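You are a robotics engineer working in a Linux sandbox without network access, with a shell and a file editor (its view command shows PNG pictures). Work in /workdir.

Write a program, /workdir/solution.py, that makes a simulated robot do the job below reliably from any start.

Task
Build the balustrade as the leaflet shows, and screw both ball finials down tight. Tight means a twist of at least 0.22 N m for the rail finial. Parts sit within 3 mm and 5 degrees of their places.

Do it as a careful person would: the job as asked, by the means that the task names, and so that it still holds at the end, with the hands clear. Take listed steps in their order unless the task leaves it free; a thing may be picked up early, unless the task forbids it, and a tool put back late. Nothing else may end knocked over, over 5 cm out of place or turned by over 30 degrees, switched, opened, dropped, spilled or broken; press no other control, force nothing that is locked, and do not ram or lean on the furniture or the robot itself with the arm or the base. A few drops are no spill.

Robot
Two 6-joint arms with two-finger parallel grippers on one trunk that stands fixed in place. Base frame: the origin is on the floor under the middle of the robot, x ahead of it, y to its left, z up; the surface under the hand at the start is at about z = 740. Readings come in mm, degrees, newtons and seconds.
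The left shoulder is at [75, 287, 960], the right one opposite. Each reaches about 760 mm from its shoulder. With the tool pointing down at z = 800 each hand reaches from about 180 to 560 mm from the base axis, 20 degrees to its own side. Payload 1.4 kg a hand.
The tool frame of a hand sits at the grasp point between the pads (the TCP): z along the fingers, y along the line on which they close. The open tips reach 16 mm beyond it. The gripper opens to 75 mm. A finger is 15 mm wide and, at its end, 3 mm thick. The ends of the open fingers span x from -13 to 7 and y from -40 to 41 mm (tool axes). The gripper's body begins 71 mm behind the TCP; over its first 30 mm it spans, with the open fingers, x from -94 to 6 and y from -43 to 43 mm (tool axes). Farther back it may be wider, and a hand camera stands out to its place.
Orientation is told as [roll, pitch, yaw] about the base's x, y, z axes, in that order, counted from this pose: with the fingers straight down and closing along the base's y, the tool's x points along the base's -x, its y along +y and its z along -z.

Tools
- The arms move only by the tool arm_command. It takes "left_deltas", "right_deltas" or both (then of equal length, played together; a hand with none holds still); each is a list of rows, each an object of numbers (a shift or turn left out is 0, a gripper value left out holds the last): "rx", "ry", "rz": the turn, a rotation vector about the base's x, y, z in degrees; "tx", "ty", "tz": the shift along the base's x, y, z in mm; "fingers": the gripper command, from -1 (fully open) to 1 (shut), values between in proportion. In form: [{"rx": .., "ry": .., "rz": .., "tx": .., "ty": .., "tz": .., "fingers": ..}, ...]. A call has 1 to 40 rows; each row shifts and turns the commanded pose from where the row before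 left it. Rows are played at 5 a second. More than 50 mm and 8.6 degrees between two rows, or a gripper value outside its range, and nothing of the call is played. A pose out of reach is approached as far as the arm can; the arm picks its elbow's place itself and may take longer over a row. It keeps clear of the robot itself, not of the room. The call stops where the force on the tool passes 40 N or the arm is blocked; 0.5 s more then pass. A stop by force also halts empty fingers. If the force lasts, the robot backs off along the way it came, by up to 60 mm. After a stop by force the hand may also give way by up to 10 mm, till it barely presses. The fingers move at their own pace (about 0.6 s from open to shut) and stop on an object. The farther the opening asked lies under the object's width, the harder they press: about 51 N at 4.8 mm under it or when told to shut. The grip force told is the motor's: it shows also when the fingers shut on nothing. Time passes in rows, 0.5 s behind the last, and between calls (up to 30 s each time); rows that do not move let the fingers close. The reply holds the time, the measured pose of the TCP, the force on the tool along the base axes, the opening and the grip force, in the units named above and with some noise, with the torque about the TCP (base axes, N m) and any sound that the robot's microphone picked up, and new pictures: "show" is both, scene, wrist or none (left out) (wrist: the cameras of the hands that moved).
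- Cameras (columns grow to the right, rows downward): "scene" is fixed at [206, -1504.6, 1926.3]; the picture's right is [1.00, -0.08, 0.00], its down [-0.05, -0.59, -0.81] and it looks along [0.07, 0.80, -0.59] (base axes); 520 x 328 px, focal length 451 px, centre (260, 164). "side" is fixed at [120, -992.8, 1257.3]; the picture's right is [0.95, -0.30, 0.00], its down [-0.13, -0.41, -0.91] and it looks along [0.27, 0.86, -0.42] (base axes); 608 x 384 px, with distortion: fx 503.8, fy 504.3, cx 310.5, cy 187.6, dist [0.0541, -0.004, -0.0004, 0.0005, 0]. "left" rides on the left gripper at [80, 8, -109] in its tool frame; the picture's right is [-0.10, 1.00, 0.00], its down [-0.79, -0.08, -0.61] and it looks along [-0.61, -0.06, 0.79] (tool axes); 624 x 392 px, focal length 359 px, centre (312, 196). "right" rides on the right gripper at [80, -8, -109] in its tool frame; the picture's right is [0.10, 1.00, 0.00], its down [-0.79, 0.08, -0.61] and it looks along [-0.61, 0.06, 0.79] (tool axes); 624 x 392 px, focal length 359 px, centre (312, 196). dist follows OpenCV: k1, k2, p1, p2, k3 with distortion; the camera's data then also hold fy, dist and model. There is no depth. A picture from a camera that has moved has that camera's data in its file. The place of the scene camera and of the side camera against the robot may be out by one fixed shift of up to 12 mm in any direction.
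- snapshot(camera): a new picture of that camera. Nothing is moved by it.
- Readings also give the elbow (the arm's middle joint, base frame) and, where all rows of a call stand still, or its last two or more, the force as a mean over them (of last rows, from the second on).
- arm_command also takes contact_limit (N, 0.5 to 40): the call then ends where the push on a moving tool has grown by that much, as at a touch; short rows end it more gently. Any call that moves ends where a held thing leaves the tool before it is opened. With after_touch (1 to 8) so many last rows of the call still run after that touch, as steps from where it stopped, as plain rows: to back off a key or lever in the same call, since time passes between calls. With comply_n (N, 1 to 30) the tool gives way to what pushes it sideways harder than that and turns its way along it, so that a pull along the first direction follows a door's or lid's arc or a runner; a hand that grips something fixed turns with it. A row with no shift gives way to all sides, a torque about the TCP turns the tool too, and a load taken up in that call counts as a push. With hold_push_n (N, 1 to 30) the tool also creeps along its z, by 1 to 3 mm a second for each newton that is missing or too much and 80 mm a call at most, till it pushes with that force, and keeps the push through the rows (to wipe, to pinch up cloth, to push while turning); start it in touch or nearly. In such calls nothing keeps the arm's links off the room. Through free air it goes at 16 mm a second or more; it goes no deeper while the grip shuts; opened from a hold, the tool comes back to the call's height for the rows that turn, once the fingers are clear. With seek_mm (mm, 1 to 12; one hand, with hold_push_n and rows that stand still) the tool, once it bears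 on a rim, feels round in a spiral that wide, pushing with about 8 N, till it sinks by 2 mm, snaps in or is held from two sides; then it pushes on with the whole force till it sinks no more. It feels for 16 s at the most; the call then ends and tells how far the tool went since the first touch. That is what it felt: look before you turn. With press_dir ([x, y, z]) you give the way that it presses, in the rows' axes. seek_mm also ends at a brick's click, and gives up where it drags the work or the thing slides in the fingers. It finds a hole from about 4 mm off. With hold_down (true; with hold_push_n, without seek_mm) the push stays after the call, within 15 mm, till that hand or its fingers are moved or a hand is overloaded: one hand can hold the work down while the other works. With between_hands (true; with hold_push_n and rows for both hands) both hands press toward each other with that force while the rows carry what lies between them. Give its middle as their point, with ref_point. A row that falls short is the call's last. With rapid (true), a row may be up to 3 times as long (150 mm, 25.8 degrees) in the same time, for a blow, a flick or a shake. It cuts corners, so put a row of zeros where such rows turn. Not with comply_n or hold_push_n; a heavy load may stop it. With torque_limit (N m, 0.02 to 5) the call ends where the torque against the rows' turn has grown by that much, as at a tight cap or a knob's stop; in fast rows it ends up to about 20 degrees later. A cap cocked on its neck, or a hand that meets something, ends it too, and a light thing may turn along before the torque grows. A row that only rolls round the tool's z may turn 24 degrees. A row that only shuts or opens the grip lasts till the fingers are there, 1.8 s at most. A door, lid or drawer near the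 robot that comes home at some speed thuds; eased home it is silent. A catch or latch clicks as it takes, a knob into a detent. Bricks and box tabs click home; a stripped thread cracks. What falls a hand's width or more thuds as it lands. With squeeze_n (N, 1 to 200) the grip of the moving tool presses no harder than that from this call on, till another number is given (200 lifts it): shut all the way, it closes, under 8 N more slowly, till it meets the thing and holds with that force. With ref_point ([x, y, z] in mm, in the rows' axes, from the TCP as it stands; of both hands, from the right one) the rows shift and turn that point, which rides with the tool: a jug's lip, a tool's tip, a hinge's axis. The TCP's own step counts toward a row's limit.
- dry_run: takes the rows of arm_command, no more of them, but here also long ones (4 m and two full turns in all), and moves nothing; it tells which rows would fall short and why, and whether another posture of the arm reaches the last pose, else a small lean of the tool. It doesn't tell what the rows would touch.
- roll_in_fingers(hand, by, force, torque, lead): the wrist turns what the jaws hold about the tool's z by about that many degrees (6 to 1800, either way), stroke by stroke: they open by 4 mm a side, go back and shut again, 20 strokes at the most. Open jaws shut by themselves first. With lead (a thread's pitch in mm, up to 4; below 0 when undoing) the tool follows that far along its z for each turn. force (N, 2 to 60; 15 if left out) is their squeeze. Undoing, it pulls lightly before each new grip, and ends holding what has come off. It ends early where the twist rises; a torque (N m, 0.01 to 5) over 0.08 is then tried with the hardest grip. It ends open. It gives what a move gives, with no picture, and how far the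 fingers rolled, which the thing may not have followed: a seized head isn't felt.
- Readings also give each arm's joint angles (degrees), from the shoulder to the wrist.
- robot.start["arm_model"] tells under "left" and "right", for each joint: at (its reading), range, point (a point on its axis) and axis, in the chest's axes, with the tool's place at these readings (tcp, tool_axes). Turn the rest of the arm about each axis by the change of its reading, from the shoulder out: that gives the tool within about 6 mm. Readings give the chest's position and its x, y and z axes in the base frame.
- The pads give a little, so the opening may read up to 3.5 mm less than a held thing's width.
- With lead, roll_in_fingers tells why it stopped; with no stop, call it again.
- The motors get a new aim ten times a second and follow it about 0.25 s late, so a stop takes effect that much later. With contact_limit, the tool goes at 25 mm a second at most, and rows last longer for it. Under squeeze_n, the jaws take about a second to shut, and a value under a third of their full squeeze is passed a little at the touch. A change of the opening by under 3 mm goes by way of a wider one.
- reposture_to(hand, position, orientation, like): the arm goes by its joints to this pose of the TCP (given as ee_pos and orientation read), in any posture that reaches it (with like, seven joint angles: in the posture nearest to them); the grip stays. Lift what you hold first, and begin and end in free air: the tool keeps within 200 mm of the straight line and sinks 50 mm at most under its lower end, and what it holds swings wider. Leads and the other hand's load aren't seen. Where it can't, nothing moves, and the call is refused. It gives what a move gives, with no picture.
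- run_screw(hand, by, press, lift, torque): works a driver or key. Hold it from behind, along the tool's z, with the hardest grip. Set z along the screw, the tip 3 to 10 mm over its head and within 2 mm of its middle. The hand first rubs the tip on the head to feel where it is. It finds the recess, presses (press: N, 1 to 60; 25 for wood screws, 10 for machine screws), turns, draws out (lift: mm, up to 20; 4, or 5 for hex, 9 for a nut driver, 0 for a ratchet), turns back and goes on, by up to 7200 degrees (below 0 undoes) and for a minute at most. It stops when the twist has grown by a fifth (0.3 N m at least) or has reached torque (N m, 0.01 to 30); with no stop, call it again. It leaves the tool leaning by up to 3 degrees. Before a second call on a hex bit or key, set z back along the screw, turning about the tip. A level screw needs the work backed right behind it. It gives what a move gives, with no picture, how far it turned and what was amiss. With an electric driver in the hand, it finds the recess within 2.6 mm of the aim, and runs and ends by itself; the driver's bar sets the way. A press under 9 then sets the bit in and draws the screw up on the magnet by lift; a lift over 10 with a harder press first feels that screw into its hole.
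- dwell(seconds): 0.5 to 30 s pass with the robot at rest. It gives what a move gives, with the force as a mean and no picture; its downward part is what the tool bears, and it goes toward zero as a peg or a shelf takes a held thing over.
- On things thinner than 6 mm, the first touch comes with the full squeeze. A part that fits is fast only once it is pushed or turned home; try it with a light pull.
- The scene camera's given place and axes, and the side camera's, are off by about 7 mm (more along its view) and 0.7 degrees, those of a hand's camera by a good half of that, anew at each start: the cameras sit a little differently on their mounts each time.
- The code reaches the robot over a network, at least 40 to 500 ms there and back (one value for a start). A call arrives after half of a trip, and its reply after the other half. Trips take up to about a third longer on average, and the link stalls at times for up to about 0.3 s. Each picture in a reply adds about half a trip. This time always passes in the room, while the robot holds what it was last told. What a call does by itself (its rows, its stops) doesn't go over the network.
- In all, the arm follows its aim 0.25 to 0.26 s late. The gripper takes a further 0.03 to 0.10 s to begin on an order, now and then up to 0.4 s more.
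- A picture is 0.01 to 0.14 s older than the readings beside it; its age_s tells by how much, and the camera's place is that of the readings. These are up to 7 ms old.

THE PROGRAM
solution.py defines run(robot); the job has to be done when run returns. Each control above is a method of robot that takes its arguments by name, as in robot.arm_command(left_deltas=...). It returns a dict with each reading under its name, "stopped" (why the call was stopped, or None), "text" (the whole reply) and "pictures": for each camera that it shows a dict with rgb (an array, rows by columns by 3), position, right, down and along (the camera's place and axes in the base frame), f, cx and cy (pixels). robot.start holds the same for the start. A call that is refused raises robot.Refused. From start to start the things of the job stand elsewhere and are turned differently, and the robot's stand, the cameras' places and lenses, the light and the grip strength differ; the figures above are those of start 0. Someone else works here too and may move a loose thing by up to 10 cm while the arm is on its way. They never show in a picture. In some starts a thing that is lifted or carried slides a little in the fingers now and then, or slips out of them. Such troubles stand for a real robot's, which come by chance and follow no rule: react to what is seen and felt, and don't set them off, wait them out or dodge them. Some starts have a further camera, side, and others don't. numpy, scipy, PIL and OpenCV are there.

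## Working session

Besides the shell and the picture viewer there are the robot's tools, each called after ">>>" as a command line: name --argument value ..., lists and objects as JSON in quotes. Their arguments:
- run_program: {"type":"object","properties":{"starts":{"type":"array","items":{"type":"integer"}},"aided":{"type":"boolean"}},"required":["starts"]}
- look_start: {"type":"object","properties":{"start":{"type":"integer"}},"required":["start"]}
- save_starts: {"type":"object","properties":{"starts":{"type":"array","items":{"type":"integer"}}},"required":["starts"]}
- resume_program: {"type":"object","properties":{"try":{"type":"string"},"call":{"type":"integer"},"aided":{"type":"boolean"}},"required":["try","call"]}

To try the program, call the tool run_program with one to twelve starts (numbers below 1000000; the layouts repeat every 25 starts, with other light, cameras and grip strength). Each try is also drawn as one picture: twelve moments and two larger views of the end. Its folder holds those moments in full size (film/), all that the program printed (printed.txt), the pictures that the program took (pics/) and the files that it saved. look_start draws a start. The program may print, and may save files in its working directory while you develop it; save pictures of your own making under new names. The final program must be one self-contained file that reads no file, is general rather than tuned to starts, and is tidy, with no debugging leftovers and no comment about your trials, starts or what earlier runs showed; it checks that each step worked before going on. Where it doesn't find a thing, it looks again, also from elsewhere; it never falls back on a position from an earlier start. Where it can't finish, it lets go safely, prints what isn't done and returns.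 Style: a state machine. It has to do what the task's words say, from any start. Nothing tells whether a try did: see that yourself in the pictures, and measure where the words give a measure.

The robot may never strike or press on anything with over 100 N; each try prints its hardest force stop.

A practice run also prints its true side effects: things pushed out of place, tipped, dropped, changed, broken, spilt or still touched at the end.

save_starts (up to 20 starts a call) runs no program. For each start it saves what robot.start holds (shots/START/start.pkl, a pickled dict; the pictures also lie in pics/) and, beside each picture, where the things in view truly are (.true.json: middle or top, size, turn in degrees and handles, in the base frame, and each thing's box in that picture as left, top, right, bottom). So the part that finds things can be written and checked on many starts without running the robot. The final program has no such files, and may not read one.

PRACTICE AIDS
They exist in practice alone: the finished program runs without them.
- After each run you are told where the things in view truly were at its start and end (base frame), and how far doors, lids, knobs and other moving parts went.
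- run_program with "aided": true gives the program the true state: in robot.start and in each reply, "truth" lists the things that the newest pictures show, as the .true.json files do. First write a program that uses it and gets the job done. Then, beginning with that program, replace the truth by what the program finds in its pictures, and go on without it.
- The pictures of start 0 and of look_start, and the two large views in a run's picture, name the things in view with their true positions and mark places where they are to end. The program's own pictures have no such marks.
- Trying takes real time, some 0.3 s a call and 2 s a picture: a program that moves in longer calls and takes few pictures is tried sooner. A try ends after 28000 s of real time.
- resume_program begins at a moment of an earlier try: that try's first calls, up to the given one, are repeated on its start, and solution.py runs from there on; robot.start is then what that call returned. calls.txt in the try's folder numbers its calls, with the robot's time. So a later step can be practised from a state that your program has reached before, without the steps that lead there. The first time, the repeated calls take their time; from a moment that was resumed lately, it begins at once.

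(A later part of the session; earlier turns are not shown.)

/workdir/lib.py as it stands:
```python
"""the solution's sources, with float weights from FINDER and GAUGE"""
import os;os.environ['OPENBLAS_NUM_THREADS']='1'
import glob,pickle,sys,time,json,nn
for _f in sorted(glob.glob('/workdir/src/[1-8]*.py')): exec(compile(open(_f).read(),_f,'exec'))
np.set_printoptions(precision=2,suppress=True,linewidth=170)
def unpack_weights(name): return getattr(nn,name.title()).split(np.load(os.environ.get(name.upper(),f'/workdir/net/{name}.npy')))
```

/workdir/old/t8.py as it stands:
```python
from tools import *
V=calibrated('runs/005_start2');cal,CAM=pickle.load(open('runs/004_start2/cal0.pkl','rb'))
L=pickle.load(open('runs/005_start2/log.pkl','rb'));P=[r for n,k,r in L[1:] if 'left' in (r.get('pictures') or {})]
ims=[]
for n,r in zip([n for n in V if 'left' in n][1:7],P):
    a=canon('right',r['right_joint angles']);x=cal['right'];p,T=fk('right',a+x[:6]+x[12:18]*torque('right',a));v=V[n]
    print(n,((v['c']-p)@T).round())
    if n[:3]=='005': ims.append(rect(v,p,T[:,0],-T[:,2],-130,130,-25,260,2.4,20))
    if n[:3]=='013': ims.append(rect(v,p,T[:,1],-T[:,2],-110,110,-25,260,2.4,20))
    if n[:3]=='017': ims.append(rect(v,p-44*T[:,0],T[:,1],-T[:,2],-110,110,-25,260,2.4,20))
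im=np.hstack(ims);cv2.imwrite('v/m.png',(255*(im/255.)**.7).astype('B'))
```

```bash
cd /workdir && cat src/70_planner* src/40_parts*
```

```text
# ---------------------------------------------------------------- choosing grips and stances

PAD_SPOTS = ((-2, 1, 0.0), (0.5, 6.5, 0.3), (3, 11, 0.8))   # where on the pads a part may be held (x, z), and the cost
LIFT = 45.0                                                 # the hand comes and goes straight down and up by this much
RELAY_COST = 3.0


@dataclass
class Grips:
    """Ways to hold a kind of part: its middle and its axes in tool axes, and what each way costs."""
    centres: np.ndarray
    axes: np.ndarray
    costs: np.ndarray

    @staticmethod
    def all_for(kind):
        shape = SHAPES[kind]
        leans = np.arange(-85, 86, 5) if shape.reversible or kind == "rail" else np.arange(-175, 181, 5)
        ways = [(tool_axes(0, lean).T, hold, pad) for lean in leans for hold in shape.holds
                for pad in PAD_SPOTS[:3 if shape.height < 40 or abs(lean) > 30 else 1]]
        return Grips(np.array([[x, 0, z] - hold * axes[:, 2] for axes, hold, (x, z, _) in ways]),
                     np.array([axes for axes, _, _ in ways]), np.array([pad[2] for _, _, pad in ways]))

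    @staticmethod
    def only(held):
        return Grips(held.centre[None], held.axes[None], np.zeros(1))


def hand_pose(part, held):
    """Where the tool is when the part that it holds in this way is at this pose."""
    axes = part.axes @ held.axes.T
    return part.centre - axes @ held.centre, axes


def way_out(part, places, axes, rise=LIFT):
    """The shift that takes open fingers up and off a part, square to the line on which they close."""
    solid, closing = part.solid(), axes[..., 1]
    top = part.centre[2] + np.abs(solid.axes[2]) @ solid.half
    return unit(UP - closing[..., 2:] * closing) * np.maximum(rise, top + 28 - places[..., 2:])


@dataclass
class Stances:
    """For each arm and grip, the best way to hold a part at one pose."""
    part: Part
    costs: np.ndarray
    turns: np.ndarray       # of the part about its bore, or end over end
    drops: np.ndarray       # how far over the pose the hand has to let go


@dataclass
class Move:
    """Which arm takes a part and how, and where it sets it down unless it goes to its seat."""
    arm: Arm
    part: Part
    grip: Part
    rise: float
    rest: Part = None


class Planner:
    def __init__(self, scene):
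        self.scene, self.arms = scene, scene.arms

    @staticmethod
    def strain(arm, places, axes, gap, floors, things, margin=0):
        """How awkward each pose of the tool is; infinite where it cannot be taken."""
        joints, costs = arm.build.solve(places, axes), np.full(len(places), np.inf)
        room, least = joint_room(joints), 0.3 if arm.held else 2     # a grip that has been taken has to do
        ok = np.flatnonzero(room > 2 + least)
        balls = arm.build.balls(joints[ok], gap)
        balls[:, 2 * len(FINGER_BALLS):, 3] += 3
        clear = np.min([clearance(balls, floors, 14) + 1.8, clearance(balls, things, 15 + margin) - margin,
                        arm.room_from_robot(joints[ok], balls, gap)], 0)
        stretch = np.maximum(-35 - joints[ok, 2], 0) / 15 + np.maximum(-60 - arm.build.side * joints[ok, 0], 0) / 4
        shunned = sum(3 * np.exp(-np.sum(((joints[ok] - posture) / 12) ** 2, 1)) for posture in arm.shunned)
        costs[ok] = np.where(clear > 1 + least, 5 / np.maximum(clear - 1, least) + 4 / (room[ok] - 2) + stretch + shunned, np.inf)
        return costs

    def stances(self, part, grips, things, rise=LIFT, drops=(0,), wanted=True, step=12, sweep=1, tips=(0,)):
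        """Tries the hand all round the part, tipped by each of `tips`; it must be able to turn back by `sweep` steps."""
        turns = (about(2, np.arange(0, 360, 180 if part.kind == "rail" else step))[:, None] @ about(1, tips)).reshape(-1, 3, 3)
        if part.shape.reversible:
            turns = np.concatenate([turns, turns @ about(0, 180)])
        axes = (part.axes @ turns)[:, None] @ inverse(grips.axes)
        upright = np.minimum(np.abs(np.r_[turns[:, :, 2] @ part.axes[2], part.axes[2, 2]]), 1)
        depths = part.shape.height / 2 * upright + part.shape.radius * np.sqrt(1 - upright ** 2)
        raised = np.maximum(depths[:-1] - depths[-1], 0)
        places, floors = part.centre + raised[:, None, None] * UP - apply(axes, grips.centres), self.scene.floors()
        outside, gap = places + way_out(part, places, axes, rise), part.opening
        costs, heights = np.full((2, 2) + axes.shape[:2], np.inf)
        for arm, cost, height, live in zip(self.arms, costs, heights, np.broadcast_to(wanted, (2, len(grips.costs)))):
            live = live & (axes[..., 2, 2] < -0.25) & (norm(part.centre[:2] - arm.build.root[:2]) < 740)
            above = np.full(live.shape, np.inf)
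            above[live] = self.strain(arm, outside[live], axes[live], gap, floors, things, 5)
            for drop in drops:
                live = np.isfinite(above) & np.isinf(cost)
                below = self.strain(arm, places[live] + drop * UP, axes[live], gap, floors, things)
                cost[live], height[live] = np.maximum(above[live], below) + drop / 40, drop
        costs = np.max([np.roll(costs, shift, 1) for shift in range(sweep)], 0) + 3 * norm(turns[:, None, :2, 2])
        heights += raised[:, None]
        best = costs.argmin(1)
        return Stances(part, costs.min(1), turns[best], np.take_along_axis(heights, best[:, None], 1)[:, 0])

    def rise_from(self, part):
        """How far a part has to go up to be free."""
        if not self.scene.on_axis(part.centre):
            return LIFT
        seat = min(self.scene.open_seats(part.kind), key=lambda seat: norm(self.scene.base.point(seat.x, seat.z) - part.centre))
        return max(LIFT, TABLE_Z + seat.hover - part.centre[2])

    def picking(self, part, grips):
        own = part.solid().shrunk((Part.play - part.play) / 2)
        return self.stances(part, grips, self.scene.things(part.marks) + [own], self.rise_from(part))

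    def fitting(self, seat, grips, wanted=True):
        part = self.scene.base.seated(seat)
        drops = [drop for drop in (0, 6, 15, 30, 45, 60, 75) if drop == 0 or seat.z + drop < seat.entry - 14]
        if seat.kind in ("rod", "rail", "finial"):
            drops = drops[:1]
        occupant = self.scene.occupant(seat)
        things = self.scene.things(occupant.marks if occupant else ()) + [part.solid()]
        return self.stances(part, grips, things, seat.hover - seat.z, drops, wanted, sweep=7 if seat.kind == "finial" else 1)

    def rests(self, kind, lying, without=()):
        """Poses, spread over the bare bench, in which a part could be set down."""
        things, shape = self.scene.things(without), SHAPES[kind]
        spots = self.scene.floor.bare_spots()
        spots = spots[(reach_to(spots).min(1) < 560) & (reach_to(spots).min(1) > 230)]
        around = np.c_[spots + 30 * UP, np.full(len(spots), 25)][:, None]
        room = clearance(around, things + self.scene.base.footing() + ROBOT_BODY, 90)
        ranks, chosen = room - 0.25 * np.maximum(reach_to(spots).max(1) - 480, 0), []
        ranks[room < 20] = -np.inf
        while len(chosen) < (5 if lying else 14) and np.isfinite(ranks).any():
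            chosen.append(spots[ranks.argmax()])
            ranks[norm(spots - chosen[-1]) < (130 if lying else 75)] = -np.inf
        if not lying:
            return [Part(kind, spot + shape.height / 2 * UP, np.eye(3)) for spot in chosen]
        tip, height = shape.lying
        parts = [Part(kind, spot + height * UP, about(2, yaw) @ about(1, tip)) for spot in chosen
                 for yaw in np.arange(0, 180 if shape.reversible or kind == "rail" else 360, 45)]
        return [part for part in parts if clearance(part.balls(), things) > 12
                and clearance(part.balls() + [0, 0, 4, 0], self.scene.floors()) > 0]

    def resting(self, rests, grips, without=(), tipped=False, **options):
        """The stances at each of these rests; a part that is set down `tipped` falls into place by itself."""
        things, stances = self.scene.things(without), []
        for rest in rests:
            leeway = tipped * (min(rest.shape.leeway, 15) if rest.tilt > 50 else rest.shape.leeway)
            stances.append(self.stances(rest, grips, things + [rest.solid()], step=20,
                                        tips=np.unique(leeway * np.linspace(-1, 1, 3 + 2 * (leeway > 20))), **options))
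        return stances

    @staticmethod
    def cheapest(start, ends, grips):
        """The least cost from a start to one of the ends, given with their onward costs: cost, end, arm and grip."""
        if not ends:
            return np.inf, None, 0, 0
        totals = np.array([start.costs + end.costs + grips.costs + onward for end, onward in ends])
        end, arm, grip = np.unravel_index(totals.argmin(), totals.shape)
        return totals.min(), ends[end][0], arm, grip

    def move(self, start, grips, arm, grip, rest):
        return Move(self.arms[arm], start.part.turned(start.turns[arm, grip]),
                    Part(start.part.kind, grips.centres[grip], grips.axes[grip]), self.rise_from(start.part), rest)

    def route(self, part, seat):
        """The next move on a part's best way to its seat, by way of rests where one grip cannot do it."""
        grips, long = Grips.all_for(part.kind), part.kind in LONG_KINDS
        start = self.picking(part, grips)
        ready = long or part.tilt < 1
        if ready:
            cost, _, *how = self.cheapest(start, [(self.fitting(seat, grips, np.isfinite(start.costs)), 0)], grips)
            if cost < 6:
                return self.move(start, grips, *how, None)
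        if np.isfinite(start.costs).any():
            finish, relays = self.fitting(seat, grips), []
            for lying in sorted({long, True}):
                rests = self.rests(part.kind, lying, part.marks)
                takes = self.resting(rests, grips, part.marks)
                puts = takes if ready else self.resting(rests, grips, part.marks, tipped=True)
                for _ in range(2):
                    onward = relays + [(finish, 0)] * (long or not lying)
                    relays = relays + [(put, self.cheapest(take, onward, grips)[0] + RELAY_COST) for take, put in zip(takes, puts)]
                    cost, end, *how = self.cheapest(start, relays + [(finish, 0)] * int(ready), grips)
                    if np.isfinite(cost):
                        return self.move(start, grips, *how, None if end is finish else end.part)
        return self.freeing(part)

    def freeing(self, part):
        """A move for a part that the hand cannot get at: a neighbour is taken away, or it is gripped tightly or askew."""
        grips, ranked = Grips.all_for(part.kind), []
        for other in (other for kind in SHAPES for other in self.scene.loose(kind) if other.marks != part.marks):
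            distance = clearance(other.balls(), [part.solid()], 200)
            if distance < 110:
                freed = self.stances(part, grips, self.scene.things(part.marks + other.marks) + [part.solid()])
                ranked.append((min(freed.costs.min(), 20) + distance / 50 + 2 * (other.kind in LONG_KINDS), other))
        for moved in [part, replace(part, play=7.0)] + [
                part.turned(about(2, azimuth) @ about(0, slant)) for slant in (10, -10, 15, -15, 20, -20, 25, -25)
                for azimuth in range(0, 180, 180 if part.kind == "rail" else 45)]:
            ranked.append((6 + self.picking(moved, grips).costs.min() + abs(moved.tilt - part.tilt) / 8 - moved.play / 8, moved))
        for cost, moved in sorted(ranked, key=lambda entry: entry[0]):
            with suppress(Trouble):
                if np.isfinite(cost) and moved.marks == part.marks:
                    return self.removal(moved, ROBOT_BODY, 60)
                if np.isfinite(cost):
                    return self.removal(moved, [part.solid()], 115)
        raise Trouble(f"there is no way to take the {part.kind} to its seat")

    def removal(self, part, avoided, distance=150):
        grips = Grips.all_for(part.kind)
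        start = self.picking(part, grips)
        ends = [(rest, 2.0 * lying) for lying in {part.kind in LONG_KINDS, part.kind in LONG_KINDS or bool(part.tilt > 50)}
                for rest in self.resting(self.rests(part.kind, lying, part.marks), grips, part.marks,
                                         wanted=np.isfinite(start.costs), drops=(0, 3, 6))
                if clearance(rest.part.balls(), avoided, 200) > distance]
        cost, end, *how = self.cheapest(start, ends, grips)
        if np.isinf(cost):
            raise Trouble(f"the {part.kind} cannot be moved aside")
        return self.move(start, grips, *how, end.part)

    def with_held(self, arm):
        """The grip that an arm has, as the only one to be tried."""
        return Grips.only(arm.held), np.array([[each is arm] for each in self.arms])

    def way_in(self, arm, seat):
        """How to turn the held part for its seat, and how far over the seat to let go; None if it cannot be done."""
        stances, index = self.fitting(seat, *self.with_held(arm)), (self.arms.index(arm), 0)
        return (stances.turns[index], stances.drops[index]) if np.isfinite(stances.costs[index]) else None

    def way_down(self, move):
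        """The pose for setting the held part down, and how far over it to let go: as planned, elsewhere, or where it was."""
        arm, kind = move.arm, move.part.kind
        (grips, wanted), index = self.with_held(arm), (self.arms.index(arm), 0)
        for rests in ([move.rest] if move.rest else [], self.rests(kind, kind in LONG_KINDS), self.rests(kind, True), [move.part]):
            best = min(self.resting(rests, grips, tipped=True, wanted=wanted, drops=(0, 3, 6, 12)),
                       key=lambda stances: stances.costs[index], default=None)
            if best and np.isfinite(best.costs[index]):
                return best.part.turned(best.turns[index]), best.drops[index]
        raise Trouble(f"there is no place to set the {kind} down")

    def part_for(self, seat):
        """The part that lies best for a seat, with the other seats of its kind in mind."""
        base, seats, parts = self.scene.base, self.scene.open_seats(seat.kind), self.scene.loose(seat.kind)
        far = [np.maximum(reach_to(points), 420) ** 2 for points in ([part.centre for part in parts],
                                                                     [base.point(each.x, 0) for each in seats])]
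        hanging = [[self.scene.on_axis(part.centre, [each.x]) for each in seats] for part in parts]
        pairs = linear_sum_assignment((far[0][:, None] + far[1]).min(2) * np.logical_not(hanging))
        return next((parts[i] for i, j in zip(*pairs) if seats[j] is seat), parts[0])

    def orbit(self, ball, gap):
        """The arm, lean and longest run of azimuths with which a hand can be turned round a ball."""
        floors, things, best = self.scene.floors(), self.scene.things(), (0, None, 0, ())
        for arm in self.arms:
            azimuths = heading(ball - arm.build.root) + np.arange(105, -106, -7)
            for lean in range(0, 61, 5):
                axes = tool_axes(azimuths, lean)
                costs = np.max([self.strain(arm, ball + rise * UP - axes @ [-2, 0, 3], axes, gap, floors, things)
                                for rise in (0, LIFT + 10)], 0)
                edges = np.flatnonzero(np.diff(np.r_[0, costs < 2.3, 0])).reshape(-1, 2)
                for first, last in edges:
                    merit = last - first - lean / 9 - 3 * costs[first:last].mean()
                    if last - first > 5 and (merit > best[0] or not best[1]):
                        best = merit, arm, lean, azimuths[first:last]
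        if not best[1]:
            raise Trouble("no hand can be turned round the finial")
        return best[1:]


# ---------------------------------------------------------------- the parts and their seats

@dataclass(frozen=True)
class Shape:
    count: int
    radius: float       # half the width at which it is gripped
    height: float
    holds: tuple        # heights over its middle at which the fingers may take it
    reversible: bool    # fits either way up
    weight: float       # N
    lying: tuple        # its tilt and the height of its middle when it is laid down; a cover falls upright from there
    leeway: float       # tilt from which it rights itself when it is let go


SHAPES = {
    "cover": Shape(2, 25.0, 18, (-0.5,), False, 0.5, (60, 26.5), 25),
    "rod": Shape(3, 6.0, 164, (-30, -15, 0, 20, 45), True, 0.5, (90, 6), 0),
    "sleeve": Shape(2, 11.5, 46, (0, 12), True, 0.3, (90, 11.5), 10),
    "cup": Shape(1, 19.0, 30, (-5, -2), False, 0.5, (107, 18), 30),
    "urn": Shape(1, 23.0, 62, (4.5,), False, 1.0, (83, 21.5), 10),
    "bead": Shape(2, 19.5, 33, (0,), True, 0.5, (90, 19.5), 12),
    "rail": Shape(1, 18.0, 18, (1, 4), False, 5.0, (0, 9), 0),
    "collar": Shape(2, 17.5, 12, (2.5,), True, 0.3, (90, 17.5), 30),
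    "finial": Shape(2, 17.7, 46, (5.3,), False, 0.8, (79, 17), 10),
}
ROUND_KINDS, LONG_KINDS = ("cover", "sleeve", "cup", "bead", "urn", "collar", "finial"), ("rod", "rail")
POST_X, HOLE_X, RAIL_LENGTH = 125.0, 60.0, 304.0
BEAM_TOP, ROD_TOP, SHOULDER, STUD_TOP = 40.0, 179.0, 170.0, 209.0    # over the table
THREAD_PITCH, THREAD_LENGTH = 1.25, 7.0
BASE_KINDS = ("hole", "shoulder", "stud")
BASE_FEATURES = ([("hole", np.array([x, 0, BEAM_TOP])) for x in (-HOLE_X, 0, HOLE_X)]
                 + [(kind, np.array([x, 0, z])) for kind, z in (("shoulder", SHOULDER - 3), ("stud", STUD_TOP))
                    for x in (-POST_X, POST_X)])


@dataclass(eq=False)
class Seat:
    """A part's place: how far along the base, and how high its middle, over the table."""
    step: int
    kind: str
    x: float
    z: float
    top: float              # the part has to come in from over this height
    tried: bool = False     # a part has been brought to it
    filled: bool = False
    tight: bool = False

    @property
    def hover(self):
        """Height of the part's middle while it waits to go in."""
        return self.top + SHAPES[self.kind].height / 2 + 22

    @property
    def entry(self):
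        """Height of the part's middle as it meets the close fit."""
        return (SHOULDER if self.kind == "cover" else self.top) + SHAPES[self.kind].height / 2


def leaflet_seats():
    posts, outer = (-POST_X, POST_X), (-HOLE_X, HOLE_X)
    return ([Seat(2, "cover", x, 49, STUD_TOP) for x in posts]
            + [Seat(3, "rod", x, ROD_TOP - 82, BEAM_TOP) for x in (0, *outer)]
            + [Seat(4, "cup", 0, 55, ROD_TOP)] + [Seat(4, "sleeve", x, 63, ROD_TOP) for x in outer]
            + [Seat(5, "urn", 0, 101, ROD_TOP)] + [Seat(5, "bead", x, 102.5, ROD_TOP) for x in outer]
            + [Seat(6, "rail", 0, 179, STUD_TOP)]
            + [Seat(7, "collar", x, 194, STUD_TOP) for x in posts]
            + [Seat(8, "finial", x, 223, STUD_TOP) for x in posts])


@dataclass(eq=False)
class Part:
    """A part at a pose: z runs along its bore, and x along the rail."""
    kind: str
    centre: np.ndarray
    axes: np.ndarray
    marks: tuple = ()
    play: float = 15.0      # by how much the fingers open wider than it

    @property
    def shape(self):
        return SHAPES[self.kind]

    @property
    def tilt(self):
        return angle_between(self.axes[:, 2], UP)

    @property
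    def opening(self):
        return max(2 * self.shape.radius, 23) + self.play

    def turned(self, matrix):
        return replace(self, axes=self.axes @ matrix)

    def landmarks(self):
        """What the eye sees of it: kind, place and axis of each feature."""
        x, _, z = self.axes.T
        if self.kind == "rod":
            return [("tip", self.centre + end * self.shape.height / 2 * z, end * z) for end in (1, -1)]
        if self.kind == "rail":
            return [("eye", self.centre + end * POST_X * x + self.shape.height / 2 * z, -end * x) for end in (-1, 1)]
        return [(self.kind, self.centre, z)]

    def solid(self):
        shape = self.shape
        if self.kind == "rail":
            return Solid(self.centre, (RAIL_LENGTH / 2, shape.radius, shape.height / 2), 0, self.axes)
        return Solid(self.centre, (shape.radius, shape.radius, shape.height / 2), shape.radius, self.axes)

    def balls(self):
        """Balls that roughly fill it."""
        shape = self.shape
        if self.kind == "rail":
            inside, radius = [[x, y, 0] for x in np.linspace(-143, 143, 14) for y in (-9, 9)], 11
        elif shape.height > 1.5 * shape.radius:
            radius, end = shape.radius, max(shape.height / 2 - shape.radius, 0)
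            inside = np.outer(np.linspace(-end, end, 2 + int(end / 7)), UP)
        else:
            radius = shape.height / 2
            inside = about(2, np.arange(0, 360, 45)) @ [shape.radius - radius, 0, 0]
        return np.c_[self.centre + inside @ self.axes.T, np.full(len(inside), radius)]


@dataclass
class Base:
    """The balustrade's base, standing at x, y and turned by yaw."""
    pose: np.ndarray

    @property
    def axes(self):
        return about(2, self.pose[2])

    def point(self, x, z):
        return np.r_[self.pose[:2], TABLE_Z] + self.axes @ [x, 0, z]

    def seated(self, seat):
        return Part(seat.kind, self.point(seat.x, seat.z), self.axes)

    def footing(self):
        return ([Solid(self.point(0, 24), (158, 27, 16), 0, self.axes)]
                + [Solid(self.point(x, 4), (32, 65, 4), 0, self.axes) for x in (-POST_X, POST_X)])

    def posts(self):
        return [cylinder(self.point(x, top / 2), radius, top)
                for x in (-POST_X, POST_X) for radius, top in ((12, SHOULDER), (4.5, STUD_TOP))]
```

```bash
cd /workdir && cat devrun.py fake.py build.py x2.py
```

```text
import pickle,os,time,gzip,glob,traceback,builtins
np.set_printoptions(precision=1,suppress=True,linewidth=170)
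SETUP=None;EXP=None;START=int(os.getcwd().split('start')[-1]) if 'start' in os.getcwd() else 0;MAXT=6;TMAX=4000;UNTIL=99
NAMES={'cover':'cover','rod':'plain','sleeve':'sleeve','cup':'cup','urn':'urn','bead':'bead','rail':'top rail','collar':'collar','finial':'rail finial','base':'base'}
LOG=[]
def say(*a): LOG.append(' '.join(str(x) for x in a))
class Rec:
    def __init__(s,robot): s.r=robot;s.start=s.last=robot.start;s.Refused=robot.Refused;s.log=[];s.n=0;s.views=[];s.job=None
    def __getattr__(s,n):
        def f(**k):
            s.n+=1;r=getattr(s.r,n)(**k);q={a:b for a,b in r.items() if a!='pictures'};q['wall']=time.time()
            s.log.append((s.n,n,{a:(len(b) if 'deltas' in a else b) for a,b in k.items()},q,s.job and s.job.state.name,s.job and {a.name:(a.command.copy(),a.goal.copy(),a.build.errors) for a in s.job.arms}))
            if 'clock' in r: s.last=r
            return r
        return f
def true(kind,near):
    T=[t for t in REC.last.get('truth') or [] if NAMES[kind] in t['name']]
    return min(T,key=lambda t:norm(np.subtract(t['centre'],near)),default=None)
def err(kind,p):
    t=true(kind,p);return p-t['centre'] if t and norm(p-t['centre'])<60 else np.full(3,np.nan)
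def rel(kind,seat,scene):
    t,b=true(kind,scene.base.point(seat.x,seat.top)),true('base',scene.base.point(0,100))
    if not(t and b): return ''
    A=about(2,b['yaw']);A=A*np.sign(A[:,0]@scene.base.axes[:,0]);d=(np.subtract(t['centre'],b['centre'])@A)[:2]-[seat.x,0]
    return f"true {d.round(1)} z{t['centre'][2]-740:.0f} t{t['tilt']:.0f}" if norm(d)<50 else ''
def hook(cls,name,before=None,after=None):
    f=getattr(cls,name);static=isinstance(cls.__dict__[name],staticmethod)
    def g(*a,**k):
        if before: before(*a,**k)
        r=f(*a,**k)
        if after: after(r,*a,**k)
        return r
    setattr(cls,name,staticmethod(g) if static else g)
def on_picture(v,arm):
    o=arm.other;v.rec=dict(h=arm.name,j=v.joints,way=v.way,gap=arm.gap,oj=o.joints,oway=o.leaning(),ogap=o.gap,truth=REC.last.get('truth'),call=REC.n,focal=v.focal,state=REC.job.state.name,clock=REC.last['clock']);REC.views.append(v.rec)
def on_absorb(r,chart,view,S):
    sc=REC.job.scene
    view.rec.update(E=np.array([a.build.errors for a in chart.arms]),S=[(s.kind,s.ray,s.distance,s.blur,s.axis,s.sense,s.quality) for s in S],
        marks=[(m.kind,m.carrier and m.carrier.name,chart.value(m),chart.place(m),m.axis(),m.credit,m.seen==chart.pictures,chart.sigma(m)) for m in chart.marks],
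        held={a.name:(a.held.kind,a.held.centre,a.held.axes) for a in chart.arms if a.held},filled=[s.filled for s in sc.seats])
    del view.rec['S'][40:]
def on_load(r,hands,arm,*a):
    p,A=arm.pose();h=arm.held;say('load',h.centre,'e',err(h.kind,p+A@h.centre),'seen',[m.seen-hands.scene.chart.pictures if m.seen>=0 else 'no' for m in h.marks])
def on_entry(hands,arm,*a): say('entry',rel(arm.held.kind,REC.job.seat,REC.job.scene))
hook(Arm,'picture',after=on_picture);hook(Chart,'absorb',after=on_absorb);hook(Hands,'study_load',after=on_load);hook(Hands,'lower',on_entry)
hook(Hands,'start_thread',lambda s,arm,*a:on_entry(0,arm))
hook(Hands,'wiggle',lambda arm,place,axes,r:say('WIGGLE',r,'%.1f'%(arm.pose()[0][2]-place[2])))
hook(Hands,'pick',lambda s,m:say(m.part.kind,m.arm.name[0].upper()+'%d'%round(np.degrees(np.arctan2(-m.grip.axes[0,2],-m.grip.axes[2,2]))),m.part.centre.round(),'t%d'%m.part.tilt,'REST' if m.rest else ''))
hook(Scene,'take_up',lambda s,arm,part:say('e',err(part.kind,part.centre),'gap',arm.gap))
hook(Hands,'fit',lambda s,arm,seat,t,drop,helped:say('x%d'%seat.x,'drop%d'%drop))
hook(Hands,'release',lambda s,arm,*a:say('rel',rel(arm.held.kind,REC.job.seat,s.scene) if REC.job.state is State.FIT else ''))
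hook(Hands,'tow',lambda s,arm,st,ax,end,pull:say('tow',arm.name,'h%d L%d'%(st[2]-740,angle_between(ax[:,2],-UP)),end,pull.round(),s.scene.base.pose,'->',towed(s.scene.base.pose,end,pull)),lambda r,s,*a:say('now',s.scene.base.pose))
hook(Job,'look_at',after=lambda p,job,seat:say('look',p,(q:=job.scene.occupant(seat)) and '%.1f t%d'%(q.centre[2]-740,q.tilt),rel(seat.kind,seat,job.scene)))
class Saver(pickle.Pickler):
    def persistent_id(s,o):
        if isinstance(o,type) and globals().get(o.__name__) is o and o.__module__==__name__: return ('c',o.__name__)
        if isinstance(o,State): return ('s',o.name)
        if isinstance(o,Rec): return ('r',)
        if isinstance(o,Eye): return ('e',)
        if isinstance(o,np.ndarray) and o.size>1e5 and o.dtype==np.float32: return ('a',o.shape,o.astype('f2').tobytes())
class Loader(pickle.Unpickler):
    def persistent_load(s,p): return globals()[p[1]] if p[0]=='c' else State[p[1]] if p[0]=='s' else REC if p[0]=='r' else Eye() if p[0]=='e' else np.frombuffer(p[2],'f2').reshape(p[1]).astype('f')
def run(robot):
    global REC,print
    REC=Rec(robot);print=say;troubles=0;t0=time.process_time()
    if robot.start['clock']>1:
        f=sorted(glob.glob('/workdir/runs/*/ck_*_%.1f.gz'%robot.start['clock']))[-1];job=Loader(gzip.open(f)).load();REC.n=int(f.split('_')[-2])
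    else: job=Job(REC)
    REC.job=job;progress=None
    if SETUP: SETUP(job)
    try:
        while job.state is not State.DONE:
            st=job.state;job.advance();troubles+=any(x.startswith('Trouble') for x in LOG)
            if st is State.SURVEY and EXP: EXP(job)
            if LOG or st is State.SEARCH: builtins.print('%d/%d'%(REC.last['clock'],REC.n),st.name,*LOG,file=open('dev.txt','a'));LOG.clear()
            if job.state is State.TAKE_STOCK and progress!=(progress:=([(s.filled,s.tight) for s in job.scene.seats],job.pulls)):
                with gzip.open('ck_%d_%.1f.gz'%(REC.n,REC.last['clock']),'wb',1) as f: Saver(f).dump(job)
                pickle.dump((REC.log,REC.views),open('log.pkl','wb'))
            if troubles>MAXT or REC.last['clock']>TMAX or min([s.step for s in job.scene.open_seats()],default=0)>UNTIL or os.path.exists('/workdir/STOP'): break
    except Exception: builtins.print(*LOG,traceback.format_exc(),file=open('dev.txt','a'))
    pickle.dump((REC.log,REC.views),open('log.pkl','wb'))
    builtins.print('filled',sum(s.filled+s.tight for s in job.scene.seats),'troubles',troubles,'cpu %d'%(time.process_time()-t0))
"""fake.py layouts... : the whole job on a toy robot with synthetic sightings"""
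from lib import *
import label,copy,traceback
from scene import PROF
import lib;G=lib.__dict__;VERB=int(os.environ.get('V',0))
class Fake:
    class Refused(Exception): pass
    def __init__(s,n,seed=0):
        f=glob.glob(f'/workdir/lab/*_start{n%25}.an')[0];d=pickle.load(open(f,'rb'));s.Fu=label.static_world(d,n)[0];s.rng=np.random.default_rng(n)
        s.T=copy.deepcopy(pickle.load(open(f[:-2]+'fix','rb'))['things'][-1]);s.start=pickle.load(open(f'/workdir/shots/{n%25}/start.pkl','rb'))
        s.E=np.array(d['E']);s.B={h:Build(SIDES[h],np.r_[e,np.zeros(6)]) for h,e in zip(SIDES,s.E)}
        s.j={h:read_joints(s.start,h) for h in SIDES};s.cmd={h:s.j[h].copy() for h in SIDES};s.gap={h:75. for h in SIDES};s.held={h:None for h in SIDES};s.t=0;s.pics=0;s.notes=[];s.mz=0;s.worst={}
        for t in s.T:
            if 'axes' not in t: t['axes']=turn_onto(t['axis'])
        s.base=next(t for t in s.T if t['kind']=='base');s.b0=s.base['centre'].copy()
        s.furn=[x for k,v in s.Fu.items() if k!='bench' for x in furniture({'left':'board','right':'board'}.get(k,k),v+(about(2,v[2])@[-5,0,0] if k=='leaflet' else 0))]
        s.furn=[replace(x,half=(x.half[0],212,x.half[2])) if x.half[1]==245 else x for x in s.furn]
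        s.slip=float(os.environ.get('SLIP',0))
    def bp(s): return Base(np.r_[s.base['centre'][:2],heading(s.base['axes'][:,0])])
    def pose(s,h): return s.B[h].tool(s.j[h],np.clip((s.cmd[h]-s.j[h])/.5,-1,1))
    def reply(s,stopped=None):
        r=dict(stopped=stopped,text='',clock=s.t)
        for h,g in SIDES.items():
            a=s.j[h];r.update({h+'_joint angles':[-g*a[0],a[1],0,a[2]+90,a[3]+90,g*a[4]+90,g*a[5]],h+'_ee_pos':IDEAL[h].tool(a)[0],h+'_finger_gap':s.gap[h],h+'_moment':[0,0,s.mz],h+'_ft_force':[0,0,0]})
        return r
    def reposture_to(s,hand,**k): s.cmd[hand]=s.j[hand].copy();s.t+=1;return s.reply()
    def fingers(s,h,f):
        gap=(1-f)/2*75;p,A=s.pose(h);H=s.held[h]
        if H and gap>s.gap[h]+1:
            t=H[0];s.held[h]=None
            if t['kind']!='base' and not H[3]: s.land(t)
        elif H: return
        elif gap<s.gap[h]-1:
            for t in s.T:
                if t['kind']=='base':
                    for e in(-1,1):
                        q=s.bp().point(125*e,0)
                        if norm((q-p)[:2])<8 and p[2]<900 and gap<24: s.held[h]=(t,e,None,0);s.gap[h]=23;return
                    continue
                P=Part(t['kind'],t['centre'],t['axes'])
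                if P.solid().distance(p+np.outer([0,6,12],A[:,2])).min()<0 and gap<2*P.shape.radius:
                    c=(t['centre']-p)@A
                    if abs(c[1])>3: s.notes.append(f"off grip {t['kind']} {c.round(1)}")
                    a=A.T@t['axes'];a=turn_onto(EY*np.sign(a[1,1]),a[:,1])@a if t['kind']=='rail' else turn_onto(unit(a[:,2]*[1,0,1]),a[:,2])@a
                    s.held[h]=(t,c*[1,0,1],a,'turns' in t);s.gap[h]=2*P.shape.radius-1.5;return
        s.gap[h]=gap
    def land(s,t,scatter=0):
        k=t['kind'];B=s.bp();sh=SHAPES[k]
        for seat in leaflet_seats():
            e=(t['centre']-B.point(seat.x,seat.z))
            if seat.kind==k and norm(e[:2])<8 and e[2]+seat.z<seat.entry and angle_between(t['axes'][:,2]*(np.sign(t['axes'][2,2]) if sh.reversible else 1),UP)<10:
                s.notes.append(f'{k}:{norm(e[:2]):.1f}/{e[2]:.0f}');t['centre']=B.point(seat.x,seat.z+7*(k=='finial'));t['axes']=B.axes.copy();t['axis']=UP;t['seated']=1
                if k=='finial': t['turns']=0
                return
        if scatter: t['centre']=t['centre']+np.r_[s.rng.normal(0,30,2),0];t['axes']=about(2,s.rng.uniform(0,360))@about(1,0 if k=='rail' else 90 if k=='rod' else s.rng.choice([0,180]) if k in('cover','collar') else s.rng.choice([0,90,90,180]))
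        z=755 if any(f.distance(np.r_[t['centre'][:2],750])<0 for f in s.furn) else 740;up=abs(t['axes'][2,2])>.7
        up=up or k=='cover';a=np.radians(sh.lying[0])
        t['axes']=turn_onto(UP*np.sign(t['axes'][2,2]) if up else unit(t['axes'][:,2]*FLAT)*np.sin(a)+np.cos(a)*UP,t['axes'][:,2])@t['axes'];t['axis']=t['axes'][:,2];z+=sh.height/2 if up else sh.lying[1]
        s.notes.append(f"({'LOST' if scatter else 'rest'} {k} {'up' if up else 'lying'} {t['centre'][2]-z:.0f})");t['centre']=np.r_[t['centre'][:2],z]
    def arm_command(s,show='none',**k):
        h='left' if 'left_deltas' in k else 'right';s.mz=0;stop=None;J=[]
        for r in k[h+'_deltas']:
            d=np.array([r[x] for x in('tx','ty','tz')]);w=[r[x] for x in('rx','ry','rz')];assert norm(d)<=50 and norm(w)<=8.6,(d,w)
            if 'fingers' in r: s.fingers(h,r['fingers'])
            p0,A0=s.pose(h);p,A=IDEAL[h].tool(s.cmd[h]);s.cmd[h]=c=IDEAL[h].solve(p+d,turn(w)@A);assert np.isfinite(c).all()
            s.lifted=bool(s.held[h]) and s.held[h][0]['kind']=='rail' and (getattr(s,'lifted',0) or d[2]>2)
            b=IDEAL[h].burden(c);c=c-SAG[0]-SAG[1]*b-(IDEAL[h].jacobian(c)[2]*SHAPES[s.held[h][0]['kind']].weight/STIFFNESS if s.lifted else 0);f=FRICTION[0]+FRICTION[1]*abs(b);s.j[h]=np.clip(s.j[h],c-f,c+f);s.t+=.2;p,A=s.pose(h);H=s.held[h];J.append(s.j[h])
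            if H and H[0]['kind']=='base':
                q=towed(s.bp().pose,H[1],(p-p0)[:2]);s.base['centre'][:2]=q[:2];s.base['axes']=about(2,q[2])
            elif H and H[3]:
                t=H[0];t['turns']-=turn_vector(A@A0.T)[2]/360;t['centre'][2]=963+max(0,7-1.25*t['turns']);s.mz=.5*(t['turns']>5.6)
            elif H:
                t=H[0];t['centre'],t['axes']=p+A@H[1],A@H[2];t['axis']=t['axes'][:,2]
                if norm(d)>15 and s.rng.random()<s.slip: s.held[h]=None;s.gap[h]=0;s.land(t,1);stop='the held thing left the tool';break
        H=s.held[h];S=[TABLE]+s.furn+s.bp().footing()+s.bp().posts()+[Part(t['kind'],t['centre'],t['axes']).solid() for t in s.T if t['kind']!='base' and not(H and H[0] is t)]
        c=clearance(s.B[h].balls(np.array(J),s.gap[h]+4*bool(H)),S).min()
        if c<-1.5 and not(H and H[0]['kind'] in('base','rail')): s.notes.append(f'!TOUCH {s.job.state.name} {c:.0f}')
        s.t+=.8;r=s.reply(stop)
        if show!='none': s.pics+=1;s.t+=.5;r['pictures']={h:dict(rgb=np.zeros((392,624,3),'B'),f=359.4)};o='left' if h=='right' else 'right';s.shots=getattr(s,'shots',[])+[(r['pictures'][h]['rgb'],dict(h=h,oj=s.j[o],ogap=s.gap[o],gap=s.gap[h]),s.B[h].camera(s.j[h],np.clip((s.cmd[h]-s.j[h])/.5,-1,1)),copy.deepcopy(s.T))];s.shots=s.shots[-20:]
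        return r
def fake_read(self,view,up,expected=()):
    t0=time.process_time();_,v,(c,R),T=next(x for x in F.shots if x[0] is view.rgb);ids,M=label.render(v,c,R,F.E,F.Fu,T);area=np.bincount(ids.ravel(),minlength=128)[32:32+len(M)];ids=ids[::2,::2]
    view.surfaces=np.dstack([(ids==0)|(ids>127)|(ids==label.ANY)]+[ids==k for k in range(1,6)]+[(ids>5)&(ids<9)]).astype('f');out=[]
    for m,a in zip(M,area):
        k=label.CL[int(m[0])];p=m[1:4].astype(float);dist=norm(p);size=SPANS[k]/dist*180
        if view.shows(p,0) and size>4.5 and a>size**2*(.3 if k in('tip','stud') else .6): out.append(Sighting(k,unit(p+F.rng.normal(0,.3,3)),dist*np.exp(F.rng.normal(0,.015)),.02,unit(m[4:7]+F.rng.normal(0,.03,3)),.9,.9))
    F.render+=time.process_time()-t0;return out
Eye.read=fake_read
if __name__=='__main__':
  for n in map(int,sys.argv[1:]):
    F=Fake(n);F.render=0;G['RANDOM']=np.random.default_rng(n);t0=time.process_time();job=F.job=Job(F);G['print']=lambda *a,**k:F.notes.append('['+a[0][9:]+']') if a[0].startswith('Tro') else 0;import builtins;P=builtins.print
    try:
        while job.state is not State.DONE:
            st=job.state;t1=time.process_time()-F.render;k=len(F.notes);job.advance()
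            if st in(State.SEARCH,State.PLACE_BASE): F.notes.append(st.name[0])
            if st is State.CHOOSE and job.state is State.PICK: m=job.move;F.notes.append('%s%d'%(m.arm.name[0].upper(),round(np.degrees(np.arctan2(-m.grip.axes[0,2],-m.grip.axes[2,2])))))
            if sum(x[0]=='[' for x in F.notes)>int(os.environ.get('MAXT',2)): break
            if VERB: P('%5.0f'%F.t,st.name,'cpu %.1f'%(time.process_time()-F.render-t1),*F.notes[k:],flush=True)
    except Exception: traceback.print_exc()
    F.notes=[x for x in F.notes if not(':' in x and '[' not in x and float(x.split(':')[1].split('/')[0])<1.6 and abs(int(x.split('/')[1]))<20)]
    if os.environ.get('DUMP'): F.shots=0;pickle.dump((F,job),open('/tmp/job.pkl','wb'))
    P(n,'seated',sum('seated' in t for t in F.T),'t %.0f pics %d cpu %.0f'%(F.t,F.pics,time.process_time()-t0-F.render),'base',(F.base['centre']-F.b0)[:2].round(),*F.notes,flush=True)
"""build.py [dev [NAME=value ...]] : joins the sources and the packed weights into solution.py"""
import glob,sys,os,lzma,base64,struct,textwrap,numpy as np,nn
def packed(name):
    f=f'net/{name}.npy';Q=float(open(f'net/{name}.q').read());out=b''
    for k,(w,b) in getattr(nn,name.title()).split(np.load(f)).items():
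        s=max(float(w.std()*Q*(.15 if k in('stem','out') else .5 if len(w)==1 else 1)),float(abs(w).max())/127)
        out+=struct.pack('<8s3Hf',k.ljust(8).encode(),*w.shape,s)+b.astype('<f4').tobytes()+np.round(w/s).astype('i1').tobytes()
    t=base64.b85encode(lzma.compress(out,filters=[dict(id=lzma.FILTER_LZMA2,preset=9,lc=0,lp=0,pb=0)])).decode()
    return '\n'.join(t[i:i+120] for i in range(0,len(t),120))
text=''.join(open(f).read() for f in sorted(glob.glob('src/[0-8]*.py')))
if len(sys.argv)>1: text+='\n\n'+open('devrun.py').read()+'\n'+'\n'.join(open(a).read() if a.endswith('.py') else a for a in sys.argv[2:])+'\n'
text+='\n\n# ---------------------------------------------------------------- the two nets\' weights (int8, lzma, base 85)\n\nWEIGHTS = {\n'+''.join(f'    "{n}": """\n{packed(n)}\n""",\n' for n in('finder','gauge'))+'}\n'
open('solution.py','w').write(text);print(len(text),'chars')
ODD=8
def EXP(job):
    T={tuple(t['centre']):t for v in REC.views for t in v['truth'] or [] if t['tilt']>25 and not any(k in t['name'] for k in('plain','base'))}
    for p in T:
        for _ in range(ODD):
            with suppress(Trouble): job.lookout.inspect(np.array(p,float),RANDOM.uniform(25,80),np.array([170,230])*RANDOM.uniform(.8,1.3),np.r_[unit_at(RANDOM.uniform(0,360)),0])
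_follow=Arm.follow
def follow(arm,goals,*a,**k):
    if REC.last['clock']>TMAX+250: raise RuntimeError('time')
    try: r=_follow(arm,goals,*a,**k)
    except Stopped:
        r=next(q for _,n,_,q,*_ in REC.log[::-1] if n=='arm_command')
        if 'torque_limit' in k: twist(arm,r,'S:'+str(r['stopped'])[:30])
        raise
    if REC.job.state is State.TIGHTEN and k.get('rest')==2: twist(arm,r,'')
    if REC.job.state is State.PLACE_BASE and np.any(k.get('push',0)): say('F',k['push'][:2].round(),(arm.pose()[0]-arm.aimed_pose()[0]).round())
    return r
def twist(arm,r,note):
    t=true('finial',arm.pose()[0]);say('|%.2f'%r[arm.name+'_moment'][2],t and '%d %d'%(t['centre'][2]-740,t['yaw']),note,*[l for l in r['text'].split('\n') if 'heard' in l or 'crack' in l])
Arm.follow=follow
```

```bash
cd /workdir && cat src/10_geometry* && grep -n "solids(" src/*.py | cut -c1-150; cat ed.py; cat t8.py
```

```text
import base64
import lzma
import struct
from collections import deque
from contextlib import suppress
from dataclasses import dataclass, field, replace
from enum import Enum, auto
from itertools import product

import cv2
import numpy as np
from scipy.optimize import linear_sum_assignment
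from scipy.spatial import cKDTree
from scipy.spatial.transform import Rotation

cv2.setNumThreads(1)


class Trouble(Exception):
    """A step did not work; the state machine decides what to do next."""


class NoWay(Trouble):
    """No clear way was found, and nothing has moved."""


class Stopped(Trouble):
    """The robot has ended a call early."""


# ---------------------------------------------------------------- geometry

EX, EY, UP = np.eye(3)
FLAT = EX + EY
TABLE_Z, BOARD_Z = 740.0, 755.0
TOOL_DOWN = np.diag([-1.0, 1.0, -1.0])


def norm(v):
    return np.linalg.norm(v, axis=-1)


def unit(v):
    return v / np.maximum(norm(v), 1e-9)[..., None]


def angle_between(a, b):
    return np.degrees(np.arccos(np.clip(np.sum(unit(a) * unit(b), -1), -1, 1)))


def heading(v):
    return np.degrees(np.arctan2(v[..., 1], v[..., 0]))


def unit_at(degrees):
    return np.stack([np.cos(np.radians(degrees)), np.sin(np.radians(degrees))], -1)


def turn(vector):
    return Rotation.from_rotvec(np.radians(vector)).as_matrix()


def turn_vector(matrix):
    return np.degrees(Rotation.from_matrix(matrix).as_rotvec())


def about(axis, degrees):
    """Turns about coordinate axis 0, 1 or 2, for any array of angles."""
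    c, s = np.cos(np.radians(degrees)), np.sin(np.radians(degrees))
    i, j = (axis + 1) % 3, (axis + 2) % 3
    matrix = np.zeros(np.shape(degrees) + (3, 3))
    matrix[..., axis, axis] = 1
    matrix[..., i, i] = matrix[..., j, j] = c
    matrix[..., j, i], matrix[..., i, j] = s, -s
    return matrix


def apply(matrix, v):
    return (matrix @ np.asarray(v, float)[..., None])[..., 0]


def inverse(matrix):
    return np.swapaxes(matrix, -1, -2)


def turn_onto(axis, start=UP):
    """The smallest turn that takes one direction to another."""
    across = np.cross(start, axis)
    return turn(angle_between(start, axis) * (unit(across) if norm(across) > 1e-6 else EX))


def axes_along(axis):
    """Axes with this z and a level y."""
    return about(2, heading(axis)) @ about(1, angle_between(axis, UP))


def riding(lever):
    """How a point at the end of a lever moves as the lever's root shifts (mm) and turns (degrees)."""
    return np.c_[np.eye(3), np.radians(np.cross(lever, np.eye(3)))]


def tool_axes(azimuth, lean):
    """Fingers down, leaning so that they point ahead along the azimuth."""
    return about(2, azimuth) @ about(1, -np.asarray(lean, float)) @ TOOL_DOWN


@dataclass
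class Solid:
    """A box whose upright edges are rounded; a cylinder where the radius fills it."""
    centre: np.ndarray
    half: tuple
    radius: float = 0.0
    axes: np.ndarray = field(default_factory=lambda: np.eye(3))

    def shrunk(self, by):
        return replace(self, half=tuple(np.subtract(self.half, by)), radius=max(self.radius - by, 0))

    def distance(self, points):
        d = np.abs((points - self.centre) @ self.axes) - self.half
        x, y, z = d[..., 0] + self.radius, d[..., 1] + self.radius, d[..., 2]
        side = np.hypot(np.maximum(x, 0), np.maximum(y, 0)) + np.minimum(np.maximum(x, y), 0) - self.radius
        return np.hypot(np.maximum(side, 0), np.maximum(z, 0)) + np.minimum(np.maximum(side, z), 0)


def cylinder(centre, radius, height, axis=UP):
    return Solid(np.asarray(centre, float), (radius, radius, height / 2), radius, turn_onto(axis))


def clearance(balls, solids, enough=40.0):
    """Least distance to the solids for each set of balls (x, y, z, radius); capped at `enough`."""
    x, y, z, radii = np.moveaxis(balls, -1, 0).reshape(4, -1).astype(np.float32)
    least, reach = np.full(len(radii), enough, np.float32), radii + np.float32(enough)
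    for solid in solids:
        middle, half = solid.centre.tolist(), (np.abs(solid.axes) @ solid.half).tolist()
        near = np.flatnonzero(np.abs(z - middle[2]) < half[2] + reach)
        for axis, values in ((1, y), (0, x)):
            near = near[np.abs(values[near] - middle[axis]) < half[axis] + reach[near]]
        if len(near):
            least[near] = np.minimum(least[near], solid.distance(np.c_[x[near], y[near], z[near]]) - radii[near])
    return least.reshape(balls.shape[:-1]).min(-1).astype(float)


src/65_scene.py:162:    def solids(self, without=()):
src/75_lookout.py:32:            arm.travel(mirrored(PARKED, arm), solids or self.scene.solids())
src/75_lookout.py:55:        solids = self.scene.solids() + ([] if self.scene.base else UNSEEN)
src/78_hands.py:19:        self.lookout.engage(arm).travel(arm.build.solve(place, axes), self.scene.solids(), rest=1, **options)
src/78_hands.py:231:            room, room_higher = arm.room(np.array([arm.goal, higher]), self.scene.solids())
import glob
def sub(n,*pairs):
    p=glob.glob(f'/workdir/src/{n}*.py')[0] if isinstance(n,int) else '/workdir/'+n;s=open(p).read()
    for a,b in zip(pairs[::2],pairs[1::2]):
        assert s.count(a)==1,(n,s.count(a),a);s=s.replace(a,b)
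    open(p,'w').write(s)
from ck import *
import lib
rng=np.random.default_rng(1)
for a in sys.argv[1:]:
    if ':' not in a: a+=':%d'%min(int(f.split('_')[-2]) for f in glob.glob('runs/%s/ck_*'%a.replace('_','_start')))
    job=ck(*a.split(':'));S=job.scene;T=job.towing;print(a,S.base.pose.round(),end=' ');t=time.time();p0=S.base.pose.copy();sw=[]
    fixed = sum(S.furniture.values(), []) + [part.solid() for kind in ("rod", "rail") for part in S.loose(kind)];O=Overlap(fixed,2)
    for i in range(14):
        if T.awkwardness(S.base.pose[None])[0]<=0: print('ok',end=' ');break
        pull,bl=T.next_pull()
        if not pull: print('none',T.awkwardness(S.base.pose[None]),end=' ');break
        arm,st,ax,end,v=pull;q=towed(S.base.pose,end,v+rng.normal(0,3,2))+rng.normal(0,[2,2,1]);print('| %s%d/%d %d (%d %d) t%d%s'%(arm.name[0],st[2]-740,angle_between(ax[:,2],-UP).round(),end,*v,O(q[None])[0],'b'*len(bl)),end=' ',flush=True);S.move_base(q);sw+=Base(q).footing()
    print(S.base.pose.round(),'%.0fs'%(time.time()-t))
cv2.imwrite('v/t.png',plan(job,sw,sc=1.0)[:620,:1100])
```

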